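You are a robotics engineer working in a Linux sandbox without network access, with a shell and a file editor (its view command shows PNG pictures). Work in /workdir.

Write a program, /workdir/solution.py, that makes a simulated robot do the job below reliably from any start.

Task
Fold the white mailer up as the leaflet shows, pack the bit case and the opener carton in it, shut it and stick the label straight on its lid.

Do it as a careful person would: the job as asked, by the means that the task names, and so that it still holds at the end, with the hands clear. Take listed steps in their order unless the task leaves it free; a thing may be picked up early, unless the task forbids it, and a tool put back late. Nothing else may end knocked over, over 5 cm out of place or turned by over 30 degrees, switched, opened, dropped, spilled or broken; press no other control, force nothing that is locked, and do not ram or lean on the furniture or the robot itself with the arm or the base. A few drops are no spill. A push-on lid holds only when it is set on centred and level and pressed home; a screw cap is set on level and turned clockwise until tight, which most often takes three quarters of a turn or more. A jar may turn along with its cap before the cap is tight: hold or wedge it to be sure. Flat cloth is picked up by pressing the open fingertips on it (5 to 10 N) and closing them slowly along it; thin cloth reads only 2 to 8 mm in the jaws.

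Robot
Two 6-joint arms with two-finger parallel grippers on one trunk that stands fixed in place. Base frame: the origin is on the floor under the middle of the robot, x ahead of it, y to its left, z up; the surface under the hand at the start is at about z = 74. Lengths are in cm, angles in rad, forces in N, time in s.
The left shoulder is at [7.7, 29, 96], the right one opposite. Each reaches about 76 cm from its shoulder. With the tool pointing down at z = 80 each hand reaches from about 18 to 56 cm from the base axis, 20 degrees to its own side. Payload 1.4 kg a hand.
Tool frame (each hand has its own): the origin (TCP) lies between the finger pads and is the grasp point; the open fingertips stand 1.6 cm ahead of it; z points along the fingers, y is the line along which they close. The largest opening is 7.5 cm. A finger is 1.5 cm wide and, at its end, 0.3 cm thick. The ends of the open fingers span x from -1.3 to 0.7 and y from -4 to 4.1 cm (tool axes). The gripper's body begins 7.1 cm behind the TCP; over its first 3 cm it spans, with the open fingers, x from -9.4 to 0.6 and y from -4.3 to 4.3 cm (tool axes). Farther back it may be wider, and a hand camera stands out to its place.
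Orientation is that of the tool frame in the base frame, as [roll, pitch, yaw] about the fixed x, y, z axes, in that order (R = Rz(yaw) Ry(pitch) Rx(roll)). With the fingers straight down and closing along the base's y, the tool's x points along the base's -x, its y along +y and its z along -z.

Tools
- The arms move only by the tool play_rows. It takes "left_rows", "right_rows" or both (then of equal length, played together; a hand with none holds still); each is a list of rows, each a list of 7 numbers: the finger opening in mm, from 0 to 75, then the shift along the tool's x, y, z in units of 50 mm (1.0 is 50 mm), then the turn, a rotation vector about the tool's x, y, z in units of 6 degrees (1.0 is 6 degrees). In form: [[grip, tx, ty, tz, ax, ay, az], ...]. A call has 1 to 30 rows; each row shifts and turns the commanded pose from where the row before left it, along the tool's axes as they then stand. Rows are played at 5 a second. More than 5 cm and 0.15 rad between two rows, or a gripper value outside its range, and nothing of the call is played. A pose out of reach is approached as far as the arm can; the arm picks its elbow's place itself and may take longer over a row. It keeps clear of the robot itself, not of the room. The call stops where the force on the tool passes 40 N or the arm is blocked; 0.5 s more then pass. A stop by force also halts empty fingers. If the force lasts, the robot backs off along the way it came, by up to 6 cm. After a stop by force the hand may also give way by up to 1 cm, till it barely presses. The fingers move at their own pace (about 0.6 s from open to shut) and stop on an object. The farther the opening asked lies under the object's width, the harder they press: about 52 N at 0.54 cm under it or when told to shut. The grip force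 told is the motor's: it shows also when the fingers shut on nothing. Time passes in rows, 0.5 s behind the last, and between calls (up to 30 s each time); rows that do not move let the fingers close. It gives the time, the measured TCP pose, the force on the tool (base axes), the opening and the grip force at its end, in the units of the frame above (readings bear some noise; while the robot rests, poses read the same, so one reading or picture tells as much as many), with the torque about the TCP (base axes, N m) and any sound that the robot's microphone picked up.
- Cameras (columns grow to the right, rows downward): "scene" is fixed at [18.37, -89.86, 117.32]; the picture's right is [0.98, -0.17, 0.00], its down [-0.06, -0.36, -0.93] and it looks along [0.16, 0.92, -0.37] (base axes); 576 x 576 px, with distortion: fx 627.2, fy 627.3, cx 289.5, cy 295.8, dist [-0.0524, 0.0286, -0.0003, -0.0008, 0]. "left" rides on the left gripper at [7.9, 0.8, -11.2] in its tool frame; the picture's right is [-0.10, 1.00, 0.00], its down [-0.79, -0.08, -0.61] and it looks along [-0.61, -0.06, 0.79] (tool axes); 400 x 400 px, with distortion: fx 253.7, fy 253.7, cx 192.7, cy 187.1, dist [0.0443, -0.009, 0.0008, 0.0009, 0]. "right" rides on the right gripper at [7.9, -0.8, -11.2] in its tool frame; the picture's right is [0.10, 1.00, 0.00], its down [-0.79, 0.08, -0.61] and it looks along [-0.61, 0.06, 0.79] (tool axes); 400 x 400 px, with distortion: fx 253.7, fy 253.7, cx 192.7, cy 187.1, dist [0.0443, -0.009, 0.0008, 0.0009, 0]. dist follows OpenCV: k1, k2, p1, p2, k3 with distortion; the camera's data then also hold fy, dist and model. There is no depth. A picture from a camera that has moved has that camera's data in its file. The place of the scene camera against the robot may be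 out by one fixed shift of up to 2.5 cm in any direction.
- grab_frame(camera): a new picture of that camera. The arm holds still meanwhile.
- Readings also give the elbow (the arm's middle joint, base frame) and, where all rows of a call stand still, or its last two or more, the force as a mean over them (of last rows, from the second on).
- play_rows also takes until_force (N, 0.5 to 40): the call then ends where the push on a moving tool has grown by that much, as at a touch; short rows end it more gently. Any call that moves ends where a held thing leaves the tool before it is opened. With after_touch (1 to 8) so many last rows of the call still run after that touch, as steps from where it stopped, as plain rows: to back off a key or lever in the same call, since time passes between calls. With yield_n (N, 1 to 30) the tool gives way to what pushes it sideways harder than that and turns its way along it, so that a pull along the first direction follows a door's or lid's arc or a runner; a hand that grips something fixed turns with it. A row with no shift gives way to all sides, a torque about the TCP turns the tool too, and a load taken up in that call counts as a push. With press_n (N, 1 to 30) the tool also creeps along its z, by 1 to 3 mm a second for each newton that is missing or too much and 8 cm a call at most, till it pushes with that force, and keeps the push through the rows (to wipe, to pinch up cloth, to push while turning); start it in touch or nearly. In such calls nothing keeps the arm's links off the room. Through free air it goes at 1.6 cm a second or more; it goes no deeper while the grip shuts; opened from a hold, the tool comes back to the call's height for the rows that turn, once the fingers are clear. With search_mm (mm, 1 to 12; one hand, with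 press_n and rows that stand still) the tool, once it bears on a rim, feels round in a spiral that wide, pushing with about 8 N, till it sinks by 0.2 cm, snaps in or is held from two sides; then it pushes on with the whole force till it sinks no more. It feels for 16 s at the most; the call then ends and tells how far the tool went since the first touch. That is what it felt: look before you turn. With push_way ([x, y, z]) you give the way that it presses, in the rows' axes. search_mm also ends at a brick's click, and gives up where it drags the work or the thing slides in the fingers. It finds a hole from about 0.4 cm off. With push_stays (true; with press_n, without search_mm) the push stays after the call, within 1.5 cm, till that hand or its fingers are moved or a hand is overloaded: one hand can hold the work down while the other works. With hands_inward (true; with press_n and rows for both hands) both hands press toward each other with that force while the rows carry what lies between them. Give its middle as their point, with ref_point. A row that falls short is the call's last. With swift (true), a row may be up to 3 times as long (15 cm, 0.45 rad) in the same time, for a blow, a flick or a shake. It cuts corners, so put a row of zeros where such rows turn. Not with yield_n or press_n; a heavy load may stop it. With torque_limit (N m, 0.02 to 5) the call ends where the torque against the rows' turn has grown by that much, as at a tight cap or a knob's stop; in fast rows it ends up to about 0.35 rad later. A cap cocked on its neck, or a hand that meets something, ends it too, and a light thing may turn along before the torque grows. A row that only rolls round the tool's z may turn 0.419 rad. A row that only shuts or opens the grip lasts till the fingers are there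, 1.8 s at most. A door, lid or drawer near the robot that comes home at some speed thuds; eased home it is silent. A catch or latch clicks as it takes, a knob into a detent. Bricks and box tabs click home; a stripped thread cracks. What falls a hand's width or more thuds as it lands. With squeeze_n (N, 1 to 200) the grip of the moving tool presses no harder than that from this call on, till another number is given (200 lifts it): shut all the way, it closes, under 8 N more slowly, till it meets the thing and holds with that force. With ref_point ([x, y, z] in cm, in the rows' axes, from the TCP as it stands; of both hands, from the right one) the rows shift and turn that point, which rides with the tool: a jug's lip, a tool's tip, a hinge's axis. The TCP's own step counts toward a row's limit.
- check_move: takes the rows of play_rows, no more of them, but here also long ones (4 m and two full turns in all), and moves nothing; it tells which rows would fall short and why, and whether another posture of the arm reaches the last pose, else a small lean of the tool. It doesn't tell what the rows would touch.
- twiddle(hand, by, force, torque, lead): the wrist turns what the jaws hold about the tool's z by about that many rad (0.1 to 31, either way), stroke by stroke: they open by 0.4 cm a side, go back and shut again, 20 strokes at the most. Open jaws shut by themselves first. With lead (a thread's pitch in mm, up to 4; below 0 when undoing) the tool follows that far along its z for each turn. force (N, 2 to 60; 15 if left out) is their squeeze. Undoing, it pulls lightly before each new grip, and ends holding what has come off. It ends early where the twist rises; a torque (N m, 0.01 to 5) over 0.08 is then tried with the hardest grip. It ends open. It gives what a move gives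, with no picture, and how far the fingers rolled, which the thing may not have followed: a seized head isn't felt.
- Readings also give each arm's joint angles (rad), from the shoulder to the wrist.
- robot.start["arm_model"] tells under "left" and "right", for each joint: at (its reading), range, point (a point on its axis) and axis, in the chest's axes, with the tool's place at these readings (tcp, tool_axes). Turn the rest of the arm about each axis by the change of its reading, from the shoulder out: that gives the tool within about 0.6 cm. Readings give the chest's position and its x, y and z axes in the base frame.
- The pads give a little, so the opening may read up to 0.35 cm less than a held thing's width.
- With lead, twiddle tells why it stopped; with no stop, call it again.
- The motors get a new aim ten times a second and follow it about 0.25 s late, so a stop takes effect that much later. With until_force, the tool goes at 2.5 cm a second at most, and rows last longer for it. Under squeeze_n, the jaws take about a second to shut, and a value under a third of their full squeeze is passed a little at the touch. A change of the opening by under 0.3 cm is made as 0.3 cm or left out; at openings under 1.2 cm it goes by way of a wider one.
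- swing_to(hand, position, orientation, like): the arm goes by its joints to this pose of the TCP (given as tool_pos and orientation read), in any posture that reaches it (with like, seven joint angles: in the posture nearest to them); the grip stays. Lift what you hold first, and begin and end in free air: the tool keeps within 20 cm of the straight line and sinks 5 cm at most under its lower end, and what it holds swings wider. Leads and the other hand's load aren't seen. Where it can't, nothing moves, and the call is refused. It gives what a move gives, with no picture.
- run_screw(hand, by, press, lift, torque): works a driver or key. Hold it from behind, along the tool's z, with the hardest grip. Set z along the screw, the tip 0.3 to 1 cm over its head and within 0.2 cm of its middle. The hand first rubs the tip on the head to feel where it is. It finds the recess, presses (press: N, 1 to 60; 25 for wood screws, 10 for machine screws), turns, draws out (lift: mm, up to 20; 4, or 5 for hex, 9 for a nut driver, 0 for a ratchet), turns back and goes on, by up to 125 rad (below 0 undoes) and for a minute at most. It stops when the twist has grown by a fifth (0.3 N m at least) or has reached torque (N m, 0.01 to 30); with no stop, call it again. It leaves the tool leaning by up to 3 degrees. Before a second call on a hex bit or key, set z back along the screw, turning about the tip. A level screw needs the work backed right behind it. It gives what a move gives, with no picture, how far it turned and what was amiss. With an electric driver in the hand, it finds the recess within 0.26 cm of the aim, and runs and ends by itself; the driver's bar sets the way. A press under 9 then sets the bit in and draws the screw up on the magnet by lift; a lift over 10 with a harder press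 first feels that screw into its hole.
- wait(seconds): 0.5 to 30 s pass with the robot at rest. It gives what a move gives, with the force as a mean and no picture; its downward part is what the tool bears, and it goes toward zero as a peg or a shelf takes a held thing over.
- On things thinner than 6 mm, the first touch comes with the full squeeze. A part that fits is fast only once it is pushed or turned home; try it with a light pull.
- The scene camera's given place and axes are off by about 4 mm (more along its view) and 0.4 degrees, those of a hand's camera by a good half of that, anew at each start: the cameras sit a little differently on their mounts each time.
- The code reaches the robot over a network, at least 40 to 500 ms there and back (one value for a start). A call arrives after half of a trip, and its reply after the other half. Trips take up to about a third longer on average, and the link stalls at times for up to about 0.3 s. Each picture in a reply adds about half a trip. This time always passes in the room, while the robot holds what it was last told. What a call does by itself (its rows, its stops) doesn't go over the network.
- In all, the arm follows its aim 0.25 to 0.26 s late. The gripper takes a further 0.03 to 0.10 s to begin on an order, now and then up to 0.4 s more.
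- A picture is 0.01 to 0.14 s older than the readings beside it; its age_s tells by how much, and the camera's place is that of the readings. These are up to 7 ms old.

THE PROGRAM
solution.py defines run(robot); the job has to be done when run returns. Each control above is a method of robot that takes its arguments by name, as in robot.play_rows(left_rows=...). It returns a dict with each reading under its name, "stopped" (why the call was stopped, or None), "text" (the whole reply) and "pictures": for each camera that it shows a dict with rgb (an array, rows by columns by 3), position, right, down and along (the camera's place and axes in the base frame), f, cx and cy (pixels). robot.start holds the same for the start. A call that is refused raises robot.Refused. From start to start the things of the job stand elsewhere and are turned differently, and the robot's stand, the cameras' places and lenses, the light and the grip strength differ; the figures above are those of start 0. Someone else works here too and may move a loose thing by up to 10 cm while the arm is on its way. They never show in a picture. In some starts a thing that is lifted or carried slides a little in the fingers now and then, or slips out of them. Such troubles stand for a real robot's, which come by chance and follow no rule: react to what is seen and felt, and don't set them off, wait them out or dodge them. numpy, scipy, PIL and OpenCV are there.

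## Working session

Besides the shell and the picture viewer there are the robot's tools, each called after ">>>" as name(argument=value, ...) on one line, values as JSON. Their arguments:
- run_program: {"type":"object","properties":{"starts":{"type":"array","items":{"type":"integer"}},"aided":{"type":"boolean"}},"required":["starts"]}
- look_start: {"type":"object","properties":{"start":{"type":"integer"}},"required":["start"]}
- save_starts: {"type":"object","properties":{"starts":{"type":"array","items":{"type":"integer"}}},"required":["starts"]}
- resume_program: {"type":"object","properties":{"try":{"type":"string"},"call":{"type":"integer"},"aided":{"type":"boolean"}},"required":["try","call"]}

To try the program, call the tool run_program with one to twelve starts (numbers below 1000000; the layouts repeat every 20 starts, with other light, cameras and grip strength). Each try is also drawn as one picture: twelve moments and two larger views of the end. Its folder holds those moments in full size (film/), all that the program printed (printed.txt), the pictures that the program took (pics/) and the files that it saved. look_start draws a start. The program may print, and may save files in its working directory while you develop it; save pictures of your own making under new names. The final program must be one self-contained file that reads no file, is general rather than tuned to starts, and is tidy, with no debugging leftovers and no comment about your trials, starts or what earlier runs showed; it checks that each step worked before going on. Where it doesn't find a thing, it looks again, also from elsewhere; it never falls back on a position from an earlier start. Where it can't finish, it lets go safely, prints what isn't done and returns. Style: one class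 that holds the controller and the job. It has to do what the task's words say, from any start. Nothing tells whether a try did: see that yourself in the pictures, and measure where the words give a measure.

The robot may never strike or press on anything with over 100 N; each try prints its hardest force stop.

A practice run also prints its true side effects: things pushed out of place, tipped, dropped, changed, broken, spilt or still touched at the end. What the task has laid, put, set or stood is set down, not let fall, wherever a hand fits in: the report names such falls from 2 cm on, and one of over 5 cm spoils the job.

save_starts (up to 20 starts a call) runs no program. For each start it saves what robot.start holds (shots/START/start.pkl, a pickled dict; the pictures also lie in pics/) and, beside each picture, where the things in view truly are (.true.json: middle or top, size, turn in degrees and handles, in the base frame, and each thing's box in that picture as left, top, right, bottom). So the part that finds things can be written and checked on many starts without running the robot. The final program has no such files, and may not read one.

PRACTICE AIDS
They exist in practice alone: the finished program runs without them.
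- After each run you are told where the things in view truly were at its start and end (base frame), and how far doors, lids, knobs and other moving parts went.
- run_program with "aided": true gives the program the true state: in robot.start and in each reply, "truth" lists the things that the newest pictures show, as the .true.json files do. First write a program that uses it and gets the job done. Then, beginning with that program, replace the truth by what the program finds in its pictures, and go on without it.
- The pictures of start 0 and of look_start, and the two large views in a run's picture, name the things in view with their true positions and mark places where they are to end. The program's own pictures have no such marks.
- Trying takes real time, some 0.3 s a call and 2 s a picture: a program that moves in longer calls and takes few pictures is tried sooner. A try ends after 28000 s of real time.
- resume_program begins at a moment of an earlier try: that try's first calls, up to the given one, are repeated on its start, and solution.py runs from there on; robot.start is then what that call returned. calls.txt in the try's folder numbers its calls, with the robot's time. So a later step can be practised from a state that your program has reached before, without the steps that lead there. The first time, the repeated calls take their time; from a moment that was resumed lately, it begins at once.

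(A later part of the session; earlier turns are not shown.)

View /workdir/tmp/slid.png

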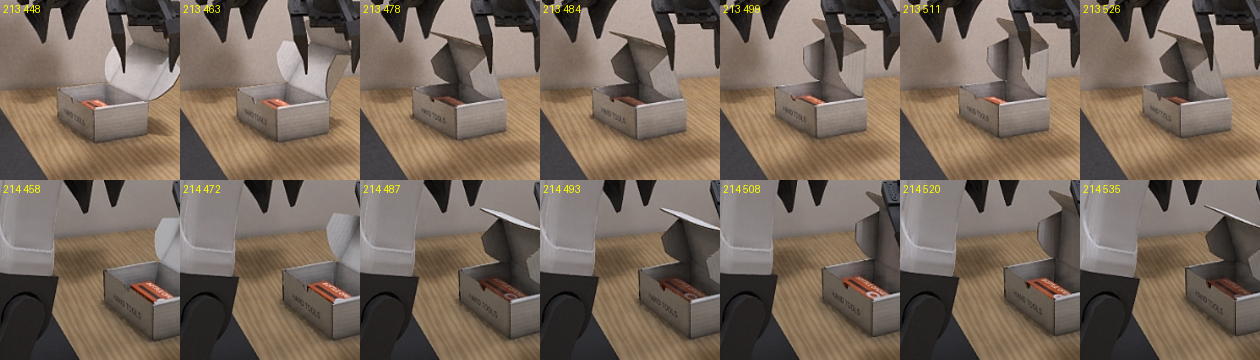

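```bash
cd /workdir && cmp solution.py dev/final_140.py && echo same && wc solution.py && python3 -m py_compile solution.py && grep -nE "truth|open\(|imread|imwrite|pickle|np\.load|np\.save|TODO|debug" solution.py; grep -nE "^class |^def |^import |^from " solution.py
```

```text
same
  1981  12185 100715 solution.py
8:import contextlib
9:import itertools
11:import cv2
12:import numpy as np
13:from scipy.ndimage import map_coordinates
14:from scipy.optimize import least_squares
15:from scipy.spatial.transform import Rotation
27:def vec(*values):
31:def sin(angle):
35:def cos(angle):
39:def rotation(vector):
43:def rotation_vector(matrix):
47:def rot_x(angle):
51:def rot_y(angle):
55:def rot_z(angle):
59:def wrap(angle, period=360):
63:def to_base(frame, points):
67:def to_frame(frame, points):
71:def way_to_base(frame, way):
76:def blend(a, b, part):
82:def gap(a, b):
104:def shoulder(hand):
108:def forward(hand, q):
123:def inverse(hand, tcp, axes):
143:def within_reach(hand, tcp, axes):
156:def trunk_gap(tcp, axes):
162:def gravity_torques(hand, q):
170:def true_pose(hand, q, torques, errors):
192:def mailer_panels():
223:def panel_poses(folds):
236:def tool(yaw=0, pitch=0, roll=0):
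241:def sided(hand, point, yaw=0, pitch=0, roll=0):
247:def shifted(way, x=0, y=0, z=0):
251:def pushing(way, force):
255:def by_finger(way, finger, grip):
260:def slope(angle):
265:def lid_crease(back):
269:def wing_reach(wing):
274:def lid_lift(angle, grip=75, wing=None):
285:def lid_pinch(back, lid, force=0):
290:def back_push(angle, force=0, off=0.5):
296:def front_push(angle, force=0, radius=5.0):
303:def front_pinch(angle, force=0, radius=3.2, pitch=35, y=-4.5):
309:def side_pinch(hand, z=3.0, force=0, y=9.0, roll=0):
314:def ear_point(hand, wall, angle, upright):
321:def flap_push(hand, y, z, roll, pitch=0, grip=0):
327:def palm_press(hand, z, force=0):
332:def astride(hand, inner, outer):
339:def tuck_pinch(back, lid, tuck, radius=2.2, y=-3.5):
345:def wing_pinch(hand, back, lid, wing, depth=1.8, aside=0, along=5.3):
353:def wing_clamp(hand, back, lid, y, over, grip=None):
363:def lid_push(back, lid, force=0, off=0.6):
369:def tuck_push(back, lid, tuck, radius=3.8):
377:def lid_touch(hand, x, y=0, z=0, force=0):
382:def label_axes(droop, skew):
387:def label_way(hold, height):
402:def project(shot, points):
413:def top_view(shot, image, xs, ys, height):
420:def sample(image, pixels):
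424:def shades(rgb):
430:def wood_hue(shot, hue):
440:def card_votes(shot):
446:def match_blank(shots, guess, span, turn):
465:def seen_from(shot, point, axes):
470:def disc(size):
474:def patches(shot, mask, height, trim, bridge):
493:def block(shot, frame, outline, level, thickness):
504:def past_glare(shot, frame, seen, length, height):
516:def spot(shot, name, level=0):
532:def carton_offset(shots, box):
544:def borders(outline):
552:def inside(outline, points):
557:def rim_samples():
574:def frame_of(state):
578:def placed_panels(state):
584:def first_card(placed, eye, points):
595:def visible_rim(state, shot):
615:def image_normals(shot, points, normals, tangents):
623:def find_edges(shot, pixels, out, reach):
639:def levers(state, names, points, panels):
657:def borne_by(name):
661:def fit_edges(shots, state, prior, spreads, camera_spread, reaches):
698:def flat_state(frame):
702:def mailer_corners(state):
707:def table_votes(shot):
718:def match_outline(shots, prior, spreads, doubts):
759:def fit_mailer(shots, prior, doubts, steady):
778:def locate_camera(shot, guess):
795:def camera_pose(mount, errors):
803:def calibrate(sightings, errors, frames):
868:def side_doubts(hand):
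872:class MailerJob:
1980:def run(robot):
```

>>> run_program(starts=[224,225,226,227,228,229,230,231,232,233,234,235])

```text
start 224: the program ran to its end; ended at 812 s after 437 calls; force stops 0; side effects: none; picture: runs/141_start224/film.png
truly, at the start (base frame, cm): white mailer middle [34.7, 0.9, 74.1], turned -105.0 degrees; bit case middle [33.6, 46.7, 74.9], turned 90.0 degrees; white mailer inside top [35.1, 0.8, 74.3], turned -105.0 degrees; opener carton middle [45.9, 47.5, 74.9], turned 102.0 degrees; label middle [46.3, -30.7, 81.5], turned -61.0 degrees; white mailer left front ear middle [29.5, 14.1, 74.1], turned to -0.0 degrees (shut 90.0, open 0.0); label feeder middle [50.0, -28.6, 77.7], turned -61.0 degrees; white mailer left wall top middle [38.9, 16.4, 74.1], turned to 0.0 degrees (shut 90.0, open 0.0); white mailer left outer wall middle [38.0, 13.0, 74.1], turned to -0.0 degrees (shut 90.0, open 0.0); white mailer left inner wall middle [39.8, 19.7, 74.1], turned to 0.0 degrees (shut 90.0, open 0.0); white mailer right inner wall middle [29.7, -17.8, 74.1], turned to 0.0 degrees (shut 90.0, open 0.0); white mailer front wall middle [26.5, 3.1, 74.1], turned to 0.0 degrees (shut 90.0, open 0.0); white mailer right wall top middle [30.6, -14.5, 74.1], turned to 0.0 degrees (shut 90.0, open 0.0); white mailer left back ear middle [45.8, 9.7, 74.1], turned to 0.0 degrees (shut 90.0, open 0.0); white mailer right outer wall middle [31.5, -11.1, 74.1], turned to -0.0 degrees (shut 90.0, open 0.0); white mailer right back ear middle [39.9, -12.2, 74.1], turned to 0.0 degrees (shut 90.0, open 0.0)
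truly, at the end (base frame, cm): white mailer middle [38.7, 9.0, 74.1], turned -84.0 degrees; bit case middle [33.6, 46.7, 74.9], turned 90.0 degrees; opener carton middle [45.9, 47.5, 74.9], turned 102.0 degrees; label middle [46.3, -30.7, 81.5], turned -61.0 degrees; label feeder middle [50.0, -28.6, 77.7], turned -61.0 degrees; white mailer left lid wing middle [45.7, 20.3, 85.3], turned to 11.9 degrees (shut 90.0, open 0.0); white mailer left wall top middle [37.7, 18.0, 80.5], turned to 78.2 degrees (shut 90.0, open 0.0); white mailer left outer wall middle [37.6, 18.3, 77.3], turned to 89.7 degrees (shut 90.0, open 0.0); white mailer left inner wall middle [37.7, 17.6, 77.5], turned to 101.0 degrees (shut 90.0, open 0.0); white mailer left back ear middle [41.0, 18.3, 77.4], turned to 89.5 degrees (shut 90.0, open 0.0); white mailer right lid wing middle [48.4, -0.5, 85.0], turned to 0.0 degrees (shut 90.0, open 0.0); white mailer right wall top middle [39.7, 0.0, 80.5], turned to 79.8 degrees (shut 90.0, open 0.0); white mailer right outer wall middle [39.7, -0.3, 77.3], turned to 89.6 degrees (shut 90.0, open 0.0); white mailer tuck flap middle [48.2, 10.1, 91.9], turned to 62.4 degrees (shut 90.0, open 0.0); white mailer lid middle [47.3, 9.9, 85.0], turned to -22.3 degrees (shut 90.0, open 0.0); white mailer front wall middle [33.3, 8.4, 77.3], turned to 90.3 degrees (shut 90.0, open 0.0)
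truly, parts that move: white mailer left front ear turns from 90 (shut) to 0 (open) degrees: -0 at the start, -69.1 to 145.2 on the way, 89.5 at the end; white mailer left wall top turns from 90 (shut) to 0 (open) degrees: 0 at the start, 0 to 80.9 on the way, 78.2 at the end; white mailer left outer wall turns from 90 (shut) to 0 (open) degrees: -0 at the start, -0 to 90.4 on the way, 89.7 at the end; white mailer left inner wall turns from 90 (shut) to 0 (open) degrees: 0 at the start, 0 to 120.2 on the way, 101 at the end; white mailer right inner wall turns from 90 (shut) to 0 (open) degrees: 0 at the start, 0 to 117.7 on the way, 99.5 at the end; white mailer front wall turns from 90 (shut) to 0 (open) degrees: 0 at the start, 0 to 158.3 on the way, 90.3 at the end; white mailer right wall top turns from 90 (shut) to 0 (open) degrees: 0 at the start, 0 to 89.8 on the way, 79.8 at the end; white mailer left back ear turns from 90 (shut) to 0 (open) degrees: 0 at the start, -67 to 145.6 on the way, 89.5 at the end
Trying to fold the front wall: the right hand missed the front wall.
Trying to pack the bit case: the bit case has moved.
Trying to pack the bit case: the bit case has moved.
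Trying to pack the bit case: the bit case has moved.
Trying to pack the bit case: the bit case has moved.
Trying to pack the bit case: the bit case has moved.
Trying to pack the bit case: the bit case has moved.
Not done: pack the bit case, pack the opener carton, fold the wings, shut the lid, peel the label, lay the label on the lid, rub the label down.

start 225: the program ran to its end; ended at 1166 s after 638 calls; force stops 0; side effects: none; picture: runs/141_start225/film.png
truly, at the start (base frame, cm): white mailer middle [28.5, -4.8, 74.1], turned -89.0 degrees; bit case middle [30.5, 33.0, 74.9], turned 9.0 degrees; white mailer inside top [28.9, -4.8, 74.3], turned -89.0 degrees; opener carton middle [42.2, 26.2, 74.9], turned 65.0 degrees; label middle [39.0, -30.0, 81.5], turned -103.0 degrees; white mailer left inner wall middle [28.2, 14.6, 74.1], turned to 0.0 degrees (shut 90.0, open 0.0); white mailer left wall top middle [28.3, 11.2, 74.1], turned to 0.0 degrees (shut 90.0, open 0.0); white mailer left back ear middle [36.8, 6.7, 74.1], turned to 0.0 degrees (shut 90.0, open 0.0); white mailer left outer wall middle [28.3, 7.7, 74.1], turned to -0.0 degrees (shut 90.0, open 0.0); white mailer left lid wing middle [45.3, 6.0, 74.1], turned to 0.0 degrees (shut 90.0, open 0.0); white mailer front wall middle [20.0, -4.9, 74.1], turned to 0.0 degrees (shut 90.0, open 0.0); white mailer left front ear middle [19.9, 6.5, 74.1], turned to -0.0 degrees (shut 90.0, open 0.0); white mailer right outer wall middle [28.7, -17.3, 74.1], turned to -0.0 degrees (shut 90.0, open 0.0); white mailer right front ear middle [20.3, -16.3, 74.1], turned to -0.0 degrees (shut 90.0, open 0.0); white mailer back wall middle [37.1, -4.6, 74.1], turned to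 -0.0 degrees (shut 90.0, open 0.0); white mailer right wall top middle [28.8, -20.8, 74.1], turned to 0.0 degrees (shut 90.0, open 0.0)
truly, at the end (base frame, cm): white mailer middle [39.9, 9.5, 74.1], turned -81.0 degrees; label middle [40.3, 7.5, 80.4], turned -81.0 degrees; white mailer left wall top middle [38.5, 18.4, 80.5], turned to 77.9 degrees (shut 90.0, open 0.0); white mailer right wall top middle [41.4, 0.6, 80.5], turned to 79.8 degrees (shut 90.0, open 0.0); white mailer left outer wall middle [38.4, 18.8, 77.3], turned to 89.7 degrees (shut 90.0, open 0.0); white mailer right outer wall middle [41.4, 0.3, 77.3], turned to 89.6 degrees (shut 90.0, open 0.0); white mailer left inner wall middle [38.5, 18.1, 77.5], turned to 101.3 degrees (shut 90.0, open 0.0); white mailer right inner wall middle [41.3, 1.0, 77.5], turned to 99.4 degrees (shut 90.0, open 0.0); white mailer left lid wing middle [38.8, 17.3, 77.9], turned to 99.9 degrees (shut 90.0, open 0.0); white mailer right lid wing middle [41.3, 1.7, 77.9], turned to 96.3 degrees (shut 90.0, open 0.0); label feeder middle [43.2, -30.9, 77.7], turned -103.0 degrees; white mailer lid middle [39.9, 9.5, 80.2], turned to 91.3 degrees (shut 90.0, open 0.0); white mailer tuck flap middle [34.8, 8.7, 77.2], turned to 88.3 degrees (shut 90.0, open 0.0); white mailer front wall middle [34.5, 8.7, 77.3], turned to 89.1 degrees (shut 90.0, open 0.0); white mailer back wall middle [45.2, 10.4, 77.3], turned to 91.2 degrees (shut 90.0, open 0.0); white mailer leaflet middle [70.2, -1.6, 87.3], turned -74.0 degrees
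truly, parts that move: white mailer left inner wall turns from 90 (shut) to 0 (open) degrees: 0 at the start, 0 to 118.2 on the way, 101.3 at the end; white mailer left wall top turns from 90 (shut) to 0 (open) degrees: 0 at the start, 0 to 80.3 on the way, 77.9 at the end; white mailer left back ear turns from 90 (shut) to 0 (open) degrees: 0 at the start, -75.8 to 151.6 on the way, 89.5 at the end; white mailer left outer wall turns from 90 (shut) to 0 (open) degrees: -0 at the start, -0 to 90.4 on the way, 89.7 at the end; white mailer left lid wing turns from 90 (shut) to 0 (open) degrees: 0 at the start, 0 to 168.8 on the way, 99.9 at the end; white mailer front wall turns from 90 (shut) to 0 (open) degrees: 0 at the start, 0 to 158.8 on the way, 89.1 at the end; white mailer left front ear turns from 90 (shut) to 0 (open) degrees: -0 at the start, -70.9 to 144.5 on the way, 89.5 at the end; white mailer right outer wall turns from 90 (shut) to 0 (open) degrees: -0 at the start, -0 to 90.4 on the way, 89.6 at the end
Trying to pack the bit case: the bit case slipped from the fingers.
Trying to pack the bit case: the bit case slipped from the fingers.
Trying to fold the wings: the opener carton has slid under a wing.

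start 226: the program ran to its end; ended at 824 s after 518 calls; force stops 0; side effects: none; picture: runs/141_start226/film.png
truly, at the start (base frame, cm): white mailer middle [41.3, 2.1, 74.1], turned -99.0 degrees; bit case middle [46.5, 39.4, 74.9], turned 10.0 degrees; white mailer inside top [41.7, 2.0, 74.3], turned -99.0 degrees; opener carton middle [61.0, 43.5, 74.9], turned -23.0 degrees; label middle [52.9, -28.0, 81.5], turned -86.0 degrees; white mailer right inner wall middle [38.4, -17.1, 74.1], turned to 0.0 degrees (shut 90.0, open 0.0); white mailer right wall top middle [38.9, -13.7, 74.1], turned to 0.0 degrees (shut 90.0, open 0.0); label feeder middle [57.2, -27.7, 77.7], turned -86.0 degrees; white mailer right outer wall middle [39.4, -10.3, 74.1], turned to -0.0 degrees (shut 90.0, open 0.0); white mailer right front ear middle [31.3, -7.9, 74.1], turned to -0.0 degrees (shut 90.0, open 0.0); white mailer right back ear middle [47.9, -10.4, 74.1], turned to 0.0 degrees (shut 90.0, open 0.0); white mailer left inner wall middle [44.2, 21.3, 74.1], turned to 0.0 degrees (shut 90.0, open 0.0); white mailer left front ear middle [34.7, 14.6, 74.1], turned to -0.0 degrees (shut 90.0, open 0.0); white mailer left wall top middle [43.7, 17.9, 74.1], turned to 0.0 degrees (shut 90.0, open 0.0)
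truly, at the end (base frame, cm): white mailer middle [41.3, 10.0, 74.1], turned -82.0 degrees; label middle [41.3, 8.4, 80.4], turned -82.0 degrees; white mailer right wall top middle [42.6, 1.0, 80.5], turned to 79.8 degrees (shut 90.0, open 0.0); white mailer left wall top middle [40.0, 18.9, 80.5], turned to 77.1 degrees (shut 90.0, open 0.0); white mailer right outer wall middle [42.6, 0.7, 77.3], turned to 89.6 degrees (shut 90.0, open 0.0); white mailer right inner wall middle [42.5, 1.4, 77.5], turned to 99.5 degrees (shut 90.0, open 0.0); white mailer left outer wall middle [39.9, 19.2, 77.3], turned to 89.7 degrees (shut 90.0, open 0.0); white mailer right lid wing middle [42.5, 2.2, 77.9], turned to 98.7 degrees (shut 90.0, open 0.0); white mailer left inner wall middle [40.0, 18.5, 77.5], turned to 102.1 degrees (shut 90.0, open 0.0); white mailer lid middle [41.3, 10.0, 80.2], turned to 91.3 degrees (shut 90.0, open 0.0); label feeder middle [57.2, -27.7, 77.7], turned -86.0 degrees; white mailer tuck flap middle [36.2, 9.2, 77.2], turned to 88.3 degrees (shut 90.0, open 0.0); white mailer front wall middle [35.9, 9.2, 77.3], turned to 89.1 degrees (shut 90.0, open 0.0); white mailer back wall middle [46.6, 10.7, 77.3], turned to 91.2 degrees (shut 90.0, open 0.0); white mailer leaflet middle [84.9, 3.7, 87.3], turned -76.0 degrees
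truly, parts that move: white mailer right inner wall turns from 90 (shut) to 0 (open) degrees: 0 at the start, 0 to 117.2 on the way, 99.5 at the end; white mailer right wall top turns from 90 (shut) to 0 (open) degrees: 0 at the start, 0 to 88.1 on the way, 79.8 at the end; white mailer right outer wall turns from 90 (shut) to 0 (open) degrees: -0 at the start, -0.1 to 90.4 on the way, 89.6 at the end; white mailer right front ear turns from 90 (shut) to 0 (open) degrees: -0 at the start, -69.4 to 147.5 on the way, 89.5 at the end; white mailer right back ear turns from 90 (shut) to 0 (open) degrees: 0 at the start, -74.7 to 151.8 on the way, 89.5 at the end; white mailer left inner wall turns from 90 (shut) to 0 (open) degrees: 0 at the start, 0 to 118.8 on the way, 102.1 at the end; white mailer left front ear turns from 90 (shut) to 0 (open) degrees: -0 at the start, -69.4 to 144.4 on the way, 89.5 at the end; white mailer left wall top turns from 90 (shut) to 0 (open) degrees: 0 at the start, 0 to 80.4 on the way, 77.1 at the end
Trying to fold the wings: the opener carton has slid under a wing.

start 227: the program ran to its end; ended at 765 s after 487 calls; force stops 0; side effects: none; picture: runs/141_start227/film.png
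truly, at the start (base frame, cm): white mailer middle [35.2, -14.4, 74.1], turned -94.0 degrees; bit case middle [37.1, 23.4, 74.9], turned -102.0 degrees; white mailer inside top [35.6, -14.4, 74.3], turned -94.0 degrees; opener carton middle [48.1, 13.2, 74.9], turned 125.0 degrees; label middle [46.0, -46.6, 81.5], turned -105.0 degrees; white mailer right outer wall middle [34.4, -26.8, 74.1], turned to -0.0 degrees (shut 90.0, open 0.0); white mailer right front ear middle [26.1, -25.2, 74.1], turned to -0.0 degrees (shut 90.0, open 0.0); white mailer right wall top middle [34.1, -30.3, 74.1], turned to 0.0 degrees (shut 90.0, open 0.0); white mailer front wall middle [26.7, -13.8, 74.1], turned to 0.0 degrees (shut 90.0, open 0.0); white mailer right inner wall middle [33.9, -33.7, 74.1], turned to 0.0 degrees (shut 90.0, open 0.0); white mailer right back ear middle [42.8, -26.3, 74.1], turned to 0.0 degrees (shut 90.0, open 0.0); white mailer back wall middle [43.7, -14.9, 74.1], turned to -0.0 degrees (shut 90.0, open 0.0); white mailer left inner wall middle [36.5, 5.0, 74.1], turned to 0.0 degrees (shut 90.0, open 0.0); white mailer left front ear middle [27.6, -2.5, 74.1], turned to -0.0 degrees (shut 90.0, open 0.0); white mailer left wall top middle [36.3, 1.6, 74.1], turned to 0.0 degrees (shut 90.0, open 0.0); white mailer right lid wing middle [51.4, -26.0, 74.1], turned to 0.0 degrees (shut 90.0, open 0.0)
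truly, at the end (base frame, cm): label middle [38.5, 7.9, 80.4], turned -83.0 degrees; white mailer right wall top middle [39.7, 0.4, 80.5], turned to 79.7 degrees (shut 90.0, open 0.0); white mailer left wall top middle [37.2, 18.3, 80.5], turned to 78.0 degrees (shut 90.0, open 0.0); white mailer right outer wall middle [39.8, 0.1, 77.3], turned to 89.6 degrees (shut 90.0, open 0.0); white mailer left outer wall middle [37.2, 18.6, 77.3], turned to 89.7 degrees (shut 90.0, open 0.0); white mailer right inner wall middle [39.7, 0.8, 77.5], turned to 99.6 degrees (shut 90.0, open 0.0); white mailer right lid wing middle [39.9, 1.4, 77.9], turned to 92.4 degrees (shut 90.0, open 0.0); white mailer left inner wall middle [37.3, 17.9, 77.5], turned to 101.2 degrees (shut 90.0, open 0.0); white mailer left lid wing middle [37.7, 17.3, 77.9], turned to 96.3 degrees (shut 90.0, open 0.0); white mailer lid middle [38.7, 9.4, 80.2], turned to 93.3 degrees (shut 90.0, open 0.0); white mailer tuck flap middle [33.5, 8.7, 77.2], turned to 86.1 degrees (shut 90.0, open 0.0); white mailer front wall middle [33.1, 8.6, 77.3], turned to 89.0 degrees (shut 90.0, open 0.0); white mailer back wall middle [43.9, 10.1, 77.3], turned to 89.3 degrees (shut 90.0, open 0.0); white mailer leaflet middle [75.0, -11.7, 87.3], turned -89.0 degrees; label feeder middle [50.1, -47.7, 77.7], turned -105.0 degrees
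truly, parts that move: white mailer right outer wall turns from 90 (shut) to 0 (open) degrees: -0 at the start, -0 to 90.4 on the way, 89.6 at the end; white mailer right front ear turns from 90 (shut) to 0 (open) degrees: -0 at the start, -68 to 144 on the way, 89.5 at the end; white mailer right wall top turns from 90 (shut) to 0 (open) degrees: 0 at the start, 0 to 88.9 on the way, 79.7 at the end; white mailer front wall turns from 90 (shut) to 0 (open) degrees: 0 at the start, 0 to 157.9 on the way, 89 at the end; white mailer right inner wall turns from 90 (shut) to 0 (open) degrees: 0 at the start, 0 to 109.8 on the way, 99.6 at the end; white mailer right back ear turns from 90 (shut) to 0 (open) degrees: 0 at the start, -75.9 to 147.2 on the way, 89.5 at the end; white mailer back wall turns from 90 (shut) to 0 (open) degrees: -0 at the start, -0 to 162.6 on the way, 89.3 at the end; white mailer left inner wall turns from 90 (shut) to 0 (open) degrees: 0 at the start, 0 to 119.6 on the way, 101.2 at the end

start 228: the program ran to its end; ended at 807 s after 509 calls; force stops 0; side effects: none; picture: runs/141_start228/film.png
truly, at the start (base frame, cm): white mailer middle [32.5, -19.2, 74.1], turned -97.0 degrees; bit case middle [27.9, 25.7, 74.9], turned 101.0 degrees; white mailer inside top [32.9, -19.3, 74.3], turned -97.0 degrees; opener carton middle [44.0, 16.5, 74.9], turned -174.0 degrees; label middle [36.6, -44.3, 81.5], turned -97.0 degrees; white mailer left inner wall middle [34.8, 0.0, 74.1], turned to 0.0 degrees (shut 90.0, open 0.0); white mailer left wall top middle [34.4, -3.4, 74.1], turned to 0.0 degrees (shut 90.0, open 0.0); white mailer left front ear middle [25.5, -6.9, 74.1], turned to -0.0 degrees (shut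 90.0, open 0.0); white mailer right outer wall middle [31.0, -31.6, 74.1], turned to -0.0 degrees (shut 90.0, open 0.0); white mailer left outer wall middle [34.0, -6.8, 74.1], turned to -0.0 degrees (shut 90.0, open 0.0); white mailer front wall middle [24.1, -18.2, 74.1], turned to 0.0 degrees (shut 90.0, open 0.0); white mailer right front ear middle [22.8, -29.5, 74.1], turned to -0.0 degrees (shut 90.0, open 0.0); white mailer right wall top middle [30.6, -35.1, 74.1], turned to 0.0 degrees (shut 90.0, open 0.0); white mailer back wall middle [41.0, -20.2, 74.1], turned to -0.0 degrees (shut 90.0, open 0.0); white mailer right back ear middle [39.5, -31.5, 74.1], turned to 0.0 degrees (shut 90.0, open 0.0); white mailer right inner wall middle [30.2, -38.5, 74.1], turned to 0.0 degrees (shut 90.0, open 0.0)
truly, at the end (base frame, cm): white mailer middle [38.3, 9.5, 74.1], turned -79.0 degrees; label middle [38.8, 7.9, 80.4], turned -79.0 degrees; white mailer right wall top middle [40.0, 0.7, 80.5], turned to 79.9 degrees (shut 90.0, open 0.0); white mailer left wall top middle [36.5, 18.4, 80.5], turned to 79.0 degrees (shut 90.0, open 0.0); white mailer right outer wall middle [40.1, 0.4, 77.3], turned to 89.6 degrees (shut 90.0, open 0.0); white mailer right inner wall middle [39.9, 1.1, 77.5], turned to 99.4 degrees (shut 90.0, open 0.0); white mailer right front ear middle [37.0, 0.1, 77.2], turned to 89.5 degrees (shut 90.0, open 0.0); white mailer left outer wall middle [36.4, 18.7, 77.3], turned to 89.7 degrees (shut 90.0, open 0.0); white mailer left inner wall middle [36.6, 18.0, 77.5], turned to 100.2 degrees (shut 90.0, open 0.0); white mailer left lid wing middle [36.9, 17.4, 77.9], turned to 96.8 degrees (shut 90.0, open 0.0); white mailer lid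 middle [38.4, 9.6, 80.2], turned to 92.3 degrees (shut 90.0, open 0.0); white mailer tuck flap middle [33.3, 8.6, 77.2], turned to 87.2 degrees (shut 90.0, open 0.0); white mailer front wall middle [32.9, 8.5, 77.3], turned to 89.5 degrees (shut 90.0, open 0.0); white mailer back wall middle [43.5, 10.6, 77.3], turned to 90.2 degrees (shut 90.0, open 0.0); white mailer leaflet middle [71.3, -17.9, 87.3], turned -82.0 degrees; label feeder middle [40.9, -44.8, 77.7], turned -97.0 degrees
truly, parts that move: white mailer left inner wall turns from 90 (shut) to 0 (open) degrees: 0 at the start, 0 to 117.9 on the way, 100.2 at the end; white mailer left wall top turns from 90 (shut) to 0 (open) degrees: 0 at the start, 0 to 80.4 on the way, 79 at the end; white mailer left front ear turns from 90 (shut) to 0 (open) degrees: -0 at the start, -70.4 to 142.9 on the way, 89.5 at the end; white mailer right outer wall turns from 90 (shut) to 0 (open) degrees: -0 at the start, -0 to 90.4 on the way, 89.6 at the end; white mailer left outer wall turns from 90 (shut) to 0 (open) degrees: -0 at the start, -0 to 90.4 on the way, 89.7 at the end; white mailer front wall turns from 90 (shut) to 0 (open) degrees: 0 at the start, 0 to 158.7 on the way, 89.5 at the end; white mailer right front ear turns from 90 (shut) to 0 (open) degrees: -0 at the start, -70.4 to 148.5 on the way, 89.5 at the end; white mailer right wall top turns from 90 (shut) to 0 (open) degrees: 0 at the start, 0 to 89.6 on the way, 79.9 at the end
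Trying to pack the opener carton: the opener carton slipped from the fingers.

start 229: the program ran to its end; ended at 845 s after 513 calls; force stops 0; side effects: none; picture: runs/141_start229/film.png
truly, at the start (base frame, cm): white mailer middle [33.1, -10.9, 74.1], turned -72.0 degrees; bit case middle [36.1, 20.3, 74.9], turned 162.0 degrees; white mailer inside top [33.5, -10.7, 74.3], turned -72.0 degrees; opener carton middle [46.6, 31.9, 74.9], turned 83.0 degrees; label middle [41.4, -47.6, 81.5], turned -55.0 degrees; white mailer right outer wall middle [37.1, -22.7, 74.1], turned to -0.0 degrees (shut 90.0, open 0.0); white mailer left inner wall middle [27.1, 7.6, 74.1], turned to 0.0 degrees (shut 90.0, open 0.0); white mailer left wall top middle [28.1, 4.3, 74.1], turned to 0.0 degrees (shut 90.0, open 0.0); white mailer right front ear middle [28.7, -24.3, 74.1], turned to -0.0 degrees (shut 90.0, open 0.0); white mailer right wall top middle [38.2, -26.0, 74.1], turned to 0.0 degrees (shut 90.0, open 0.0); white mailer left back ear middle [37.6, 2.6, 74.1], turned to 0.0 degrees (shut 90.0, open 0.0); white mailer left outer wall middle [29.2, 1.0, 74.1], turned to -0.0 degrees (shut 90.0, open 0.0); white mailer right back ear middle [44.7, -19.0, 74.1], turned to 0.0 degrees (shut 90.0, open 0.0); white mailer front wall middle [25.1, -13.5, 74.1], turned to 0.0 degrees (shut 90.0, open 0.0); white mailer right inner wall middle [39.2, -29.3, 74.1], turned to 0.0 degrees (shut 90.0, open 0.0); white mailer back wall middle [41.3, -8.2, 74.1], turned to -0.0 degrees (shut 90.0, open 0.0)
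truly, at the end (base frame, cm): white mailer middle [38.4, 11.1, 74.1], turned -77.0 degrees; label middle [39.2, 9.5, 80.4], turned -77.0 degrees; white mailer left wall top middle [36.4, 19.9, 80.5], turned to 78.5 degrees (shut 90.0, open 0.0); white mailer right wall top middle [40.5, 2.3, 80.5], turned to 79.6 degrees (shut 90.0, open 0.0); white mailer left outer wall middle [36.3, 20.2, 77.3], turned to 89.7 degrees (shut 90.0, open 0.0); white mailer right outer wall middle [40.6, 2.0, 77.3], turned to 89.6 degrees (shut 90.0, open 0.0); white mailer left inner wall middle [36.4, 19.5, 77.5], turned to 100.7 degrees (shut 90.0, open 0.0); white mailer right inner wall middle [40.4, 2.7, 77.5], turned to 99.7 degrees (shut 90.0, open 0.0); white mailer right lid wing middle [40.4, 3.2, 77.9], turned to 91.0 degrees (shut 90.0, open 0.0); white mailer left lid wing middle [36.7, 18.7, 77.9], turned to 99.3 degrees (shut 90.0, open 0.0); white mailer lid middle [38.5, 11.1, 80.2], turned to 91.3 degrees (shut 90.0, open 0.0); white mailer tuck flap middle [33.4, 9.9, 77.2], turned to 88.3 degrees (shut 90.0, open 0.0); white mailer front wall middle [33.1, 9.8, 77.3], turned to 89.1 degrees (shut 90.0, open 0.0); white mailer back wall middle [43.6, 12.3, 77.3], turned to 91.2 degrees (shut 90.0, open 0.0); white mailer leaflet middle [75.7, -20.8, 87.3], turned -85.0 degrees; label feeder middle [44.9, -45.2, 77.7], turned -55.0 degrees
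truly, parts that move: white mailer right outer wall turns from 90 (shut) to 0 (open) degrees: -0 at the start, -0 to 90.4 on the way, 89.6 at the end; white mailer left inner wall turns from 90 (shut) to 0 (open) degrees: 0 at the start, 0 to 118.2 on the way, 100.7 at the end; white mailer left wall top turns from 90 (shut) to 0 (open) degrees: 0 at the start, 0 to 84.8 on the way, 78.5 at the end; white mailer right front ear turns from 90 (shut) to 0 (open) degrees: -0 at the start, -70 to 143.8 on the way, 89.5 at the end; white mailer right wall top turns from 90 (shut) to 0 (open) degrees: 0 at the start, 0 to 89.6 on the way, 79.6 at the end; white mailer left back ear turns from 90 (shut) to 0 (open) degrees: 0 at the start, -75.6 to 153.1 on the way, 89.5 at the end; white mailer left outer wall turns from 90 (shut) to 0 (open) degrees: -0 at the start, -0 to 90.4 on the way, 89.7 at the end; white mailer right back ear turns from 90 (shut) to 0 (open) degrees: 0 at the start, -75.6 to 149.1 on the way, 89.5 at the end
Trying to make room: the opener carton has moved.
Trying to fold the front wall: the right hand missed the front wall.

start 230: the program ran to its end; ended at 867 s after 473 calls; force stops 0; side effects: none; picture: runs/141_start230/film.png
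truly, at the start (base frame, cm): white mailer middle [27.8, -0.1, 74.1], turned -93.0 degrees; bit case middle [35.4, 36.3, 74.9], turned 27.0 degrees; white mailer inside top [28.2, -0.1, 74.3], turned -93.0 degrees; opener carton middle [41.3, 25.1, 74.9], turned -177.0 degrees; label middle [36.3, -41.9, 81.5], turned -75.0 degrees; white mailer right back ear middle [35.7, -11.9, 74.1], turned to 0.0 degrees (shut 90.0, open 0.0); white mailer right outer wall middle [27.2, -12.6, 74.1], turned to -0.0 degrees (shut 90.0, open 0.0); white mailer right wall top middle [27.1, -16.1, 74.1], turned to 0.0 degrees (shut 90.0, open 0.0); white mailer right inner wall middle [26.9, -19.5, 74.1], turned to 0.0 degrees (shut 90.0, open 0.0); white mailer back wall middle [36.4, -0.5, 74.1], turned to -0.0 degrees (shut 90.0, open 0.0); white mailer left wall top middle [28.6, 15.9, 74.1], turned to 0.0 degrees (shut 90.0, open 0.0); white mailer right lid wing middle [44.3, -11.4, 74.1], turned to 0.0 degrees (shut 90.0, open 0.0); white mailer left outer wall middle [28.4, 12.4, 74.1], turned to -0.0 degrees (shut 90.0, open 0.0); white mailer left inner wall middle [28.8, 19.3, 74.1], turned to 0.0 degrees (shut 90.0, open 0.0); white mailer right front ear middle [18.9, -11.1, 74.1], turned to -0.0 degrees (shut 90.0, open 0.0); white mailer left back ear middle [36.8, 10.8, 74.1], turned to 0.0 degrees (shut 90.0, open 0.0)
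truly, at the end (base frame, cm): label middle [39.4, 8.6, 80.4], turned -76.0 degrees; white mailer right wall top middle [41.2, 1.6, 80.5], turned to 80.9 degrees (shut 90.0, open 0.0); white mailer left wall top middle [36.5, 19.0, 80.5], turned to 78.2 degrees (shut 90.0, open 0.0); white mailer right outer wall middle [41.3, 1.3, 77.3], turned to 89.6 degrees (shut 90.0, open 0.0); white mailer left outer wall middle [36.4, 19.3, 77.3], turned to 89.7 degrees (shut 90.0, open 0.0); white mailer right inner wall middle [41.1, 2.0, 77.5], turned to 98.3 degrees (shut 90.0, open 0.0); white mailer left inner wall middle [36.6, 18.7, 77.5], turned to 101.0 degrees (shut 90.0, open 0.0); white mailer right lid wing middle [41.1, 2.5, 77.9], turned to 91.9 degrees (shut 90.0, open 0.0); white mailer lid middle [38.9, 10.3, 80.2], turned to 91.3 degrees (shut 90.0, open 0.0); white mailer tuck flap middle [33.9, 9.0, 77.2], turned to 88.3 degrees (shut 90.0, open 0.0); white mailer front wall middle [33.6, 8.9, 77.3], turned to 89.1 degrees (shut 90.0, open 0.0); white mailer back wall middle [44.0, 11.7, 77.3], turned to 91.2 degrees (shut 90.0, open 0.0); white mailer leaflet middle [72.1, -2.8, 87.3], turned -97.0 degrees; label feeder middle [40.5, -40.8, 77.7], turned -75.0 degrees
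truly, parts that move: white mailer right back ear turns from 90 (shut) to 0 (open) degrees: 0 at the start, -76.2 to 149.8 on the way, 89.5 at the end; white mailer right outer wall turns from 90 (shut) to 0 (open) degrees: -0 at the start, -0 to 90.4 on the way, 89.6 at the end; white mailer right wall top turns from 90 (shut) to 0 (open) degrees: 0 at the start, 0 to 90 on the way, 80.9 at the end; white mailer right inner wall turns from 90 (shut) to 0 (open) degrees: 0 at the start, 0 to 117.4 on the way, 98.3 at the end; white mailer back wall turns from 90 (shut) to 0 (open) degrees: -0 at the start, -0 to 162.3 on the way, 91.2 at the end; white mailer left wall top turns from 90 (shut) to 0 (open) degrees: 0 at the start, 0 to 80.2 on the way, 78.2 at the end; white mailer right lid wing turns from 90 (shut) to 0 (open) degrees: 0 at the start, 0 to 158.2 on the way, 91.9 at the end; white mailer left outer wall turns from 90 (shut) to 0 (open) degrees: -0 at the start, -0 to 90.4 on the way, 89.7 at the end

start 231: the program ran to its end; ended at 745 s after 451 calls; force stops 0; side effects: none; picture: runs/141_start231/film.png
truly, at the start (base frame, cm): white mailer middle [37.8, 2.7, 74.1], turned -87.0 degrees; bit case middle [37.4, 34.9, 74.9], turned -164.0 degrees; white mailer inside top [38.2, 2.7, 74.3], turned -87.0 degrees; opener carton middle [54.1, 35.6, 74.9], turned -175.0 degrees; label middle [50.2, -30.5, 81.5], turned -74.0 degrees; white mailer right front ear middle [29.9, -9.1, 74.1], turned to -0.0 degrees (shut 90.0, open 0.0); white mailer front wall middle [29.3, 2.3, 74.1], turned to 0.0 degrees (shut 90.0, open 0.0); white mailer right outer wall middle [38.4, -9.8, 74.1], turned to -0.0 degrees (shut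 90.0, open 0.0); white mailer right wall top middle [38.5, -13.3, 74.1], turned to 0.0 degrees (shut 90.0, open 0.0); white mailer right inner wall middle [38.7, -16.7, 74.1], turned to 0.0 degrees (shut 90.0, open 0.0); white mailer left front ear middle [28.8, 13.6, 74.1], turned to -0.0 degrees (shut 90.0, open 0.0); white mailer right back ear middle [46.7, -8.3, 74.1], turned to 0.0 degrees (shut 90.0, open 0.0); white mailer back wall middle [46.3, 3.1, 74.1], turned to -0.0 degrees (shut 90.0, open 0.0); white mailer left outer wall middle [37.2, 15.1, 74.1], turned to -0.0 degrees (shut 90.0, open 0.0); white mailer left wall top middle [37.0, 18.6, 74.1], turned to 0.0 degrees (shut 90.0, open 0.0); white mailer left back ear middle [45.6, 14.4, 74.1], turned to 0.0 degrees (shut 90.0, open 0.0)
truly, at the end (base frame, cm): white mailer middle [38.5, 10.9, 74.1], turned -76.0 degrees; label middle [38.9, 8.9, 80.4], turned -76.0 degrees; white mailer right wall top middle [40.7, 2.1, 80.5], turned to 80.0 degrees (shut 90.0, open 0.0); white mailer left wall top middle [36.3, 19.6, 80.5], turned to 78.8 degrees (shut 90.0, open 0.0); white mailer right outer wall middle [40.8, 1.8, 77.3], turned to 89.6 degrees (shut 90.0, open 0.0); white mailer left outer wall middle [36.2, 19.9, 77.3], turned to 89.7 degrees (shut 90.0, open 0.0); white mailer right front ear middle [37.7, 1.4, 77.2], turned to 89.5 degrees (shut 90.0, open 0.0); white mailer right inner wall middle [40.6, 2.5, 77.5], turned to 99.2 degrees (shut 90.0, open 0.0); white mailer right lid wing middle [40.7, 3.0, 77.9], turned to 92.5 degrees (shut 90.0, open 0.0); white mailer left inner wall middle [36.4, 19.2, 77.5], turned to 100.5 degrees (shut 90.0, open 0.0); white mailer left front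 ear middle [33.3, 18.8, 77.2], turned to 89.5 degrees (shut 90.0, open 0.0); white mailer left lid wing middle [36.8, 18.5, 77.9], turned to 98.2 degrees (shut 90.0, open 0.0); white mailer lid middle [38.6, 10.9, 80.2], turned to 91.8 degrees (shut 90.0, open 0.0); label feeder middle [54.3, -29.3, 77.7], turned -74.0 degrees; white mailer tuck flap middle [33.6, 9.6, 77.2], turned to 87.7 degrees (shut 90.0, open 0.0); white mailer front wall middle [33.2, 9.5, 77.3], turned to 88.8 degrees (shut 90.0, open 0.0)
truly, parts that move: white mailer right front ear turns from 90 (shut) to 0 (open) degrees: -0 at the start, -72.2 to 146.7 on the way, 89.5 at the end; white mailer front wall turns from 90 (shut) to 0 (open) degrees: 0 at the start, 0 to 159.2 on the way, 88.8 at the end; white mailer right outer wall turns from 90 (shut) to 0 (open) degrees: -0 at the start, -0 to 90.4 on the way, 89.6 at the end; white mailer right wall top turns from 90 (shut) to 0 (open) degrees: 0 at the start, 0 to 89.7 on the way, 80 at the end; white mailer right inner wall turns from 90 (shut) to 0 (open) degrees: 0 at the start, 0 to 110 on the way, 99.2 at the end; white mailer left front ear turns from 90 (shut) to 0 (open) degrees: -0 at the start, -72.2 to 142.8 on the way, 89.5 at the end; white mailer right back ear turns from 90 (shut) to 0 (open) degrees: 0 at the start, -76.6 to 148.3 on the way, 89.5 at the end; white mailer back wall turns from 90 (shut) to 0 (open) degrees: -0 at the start, -0 to 162.5 on the way, 90.7 at the end

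start 232: the program ran to its end; ended at 899 s after 578 calls; force stops 0; side effects: none; picture: runs/141_start232/film.png
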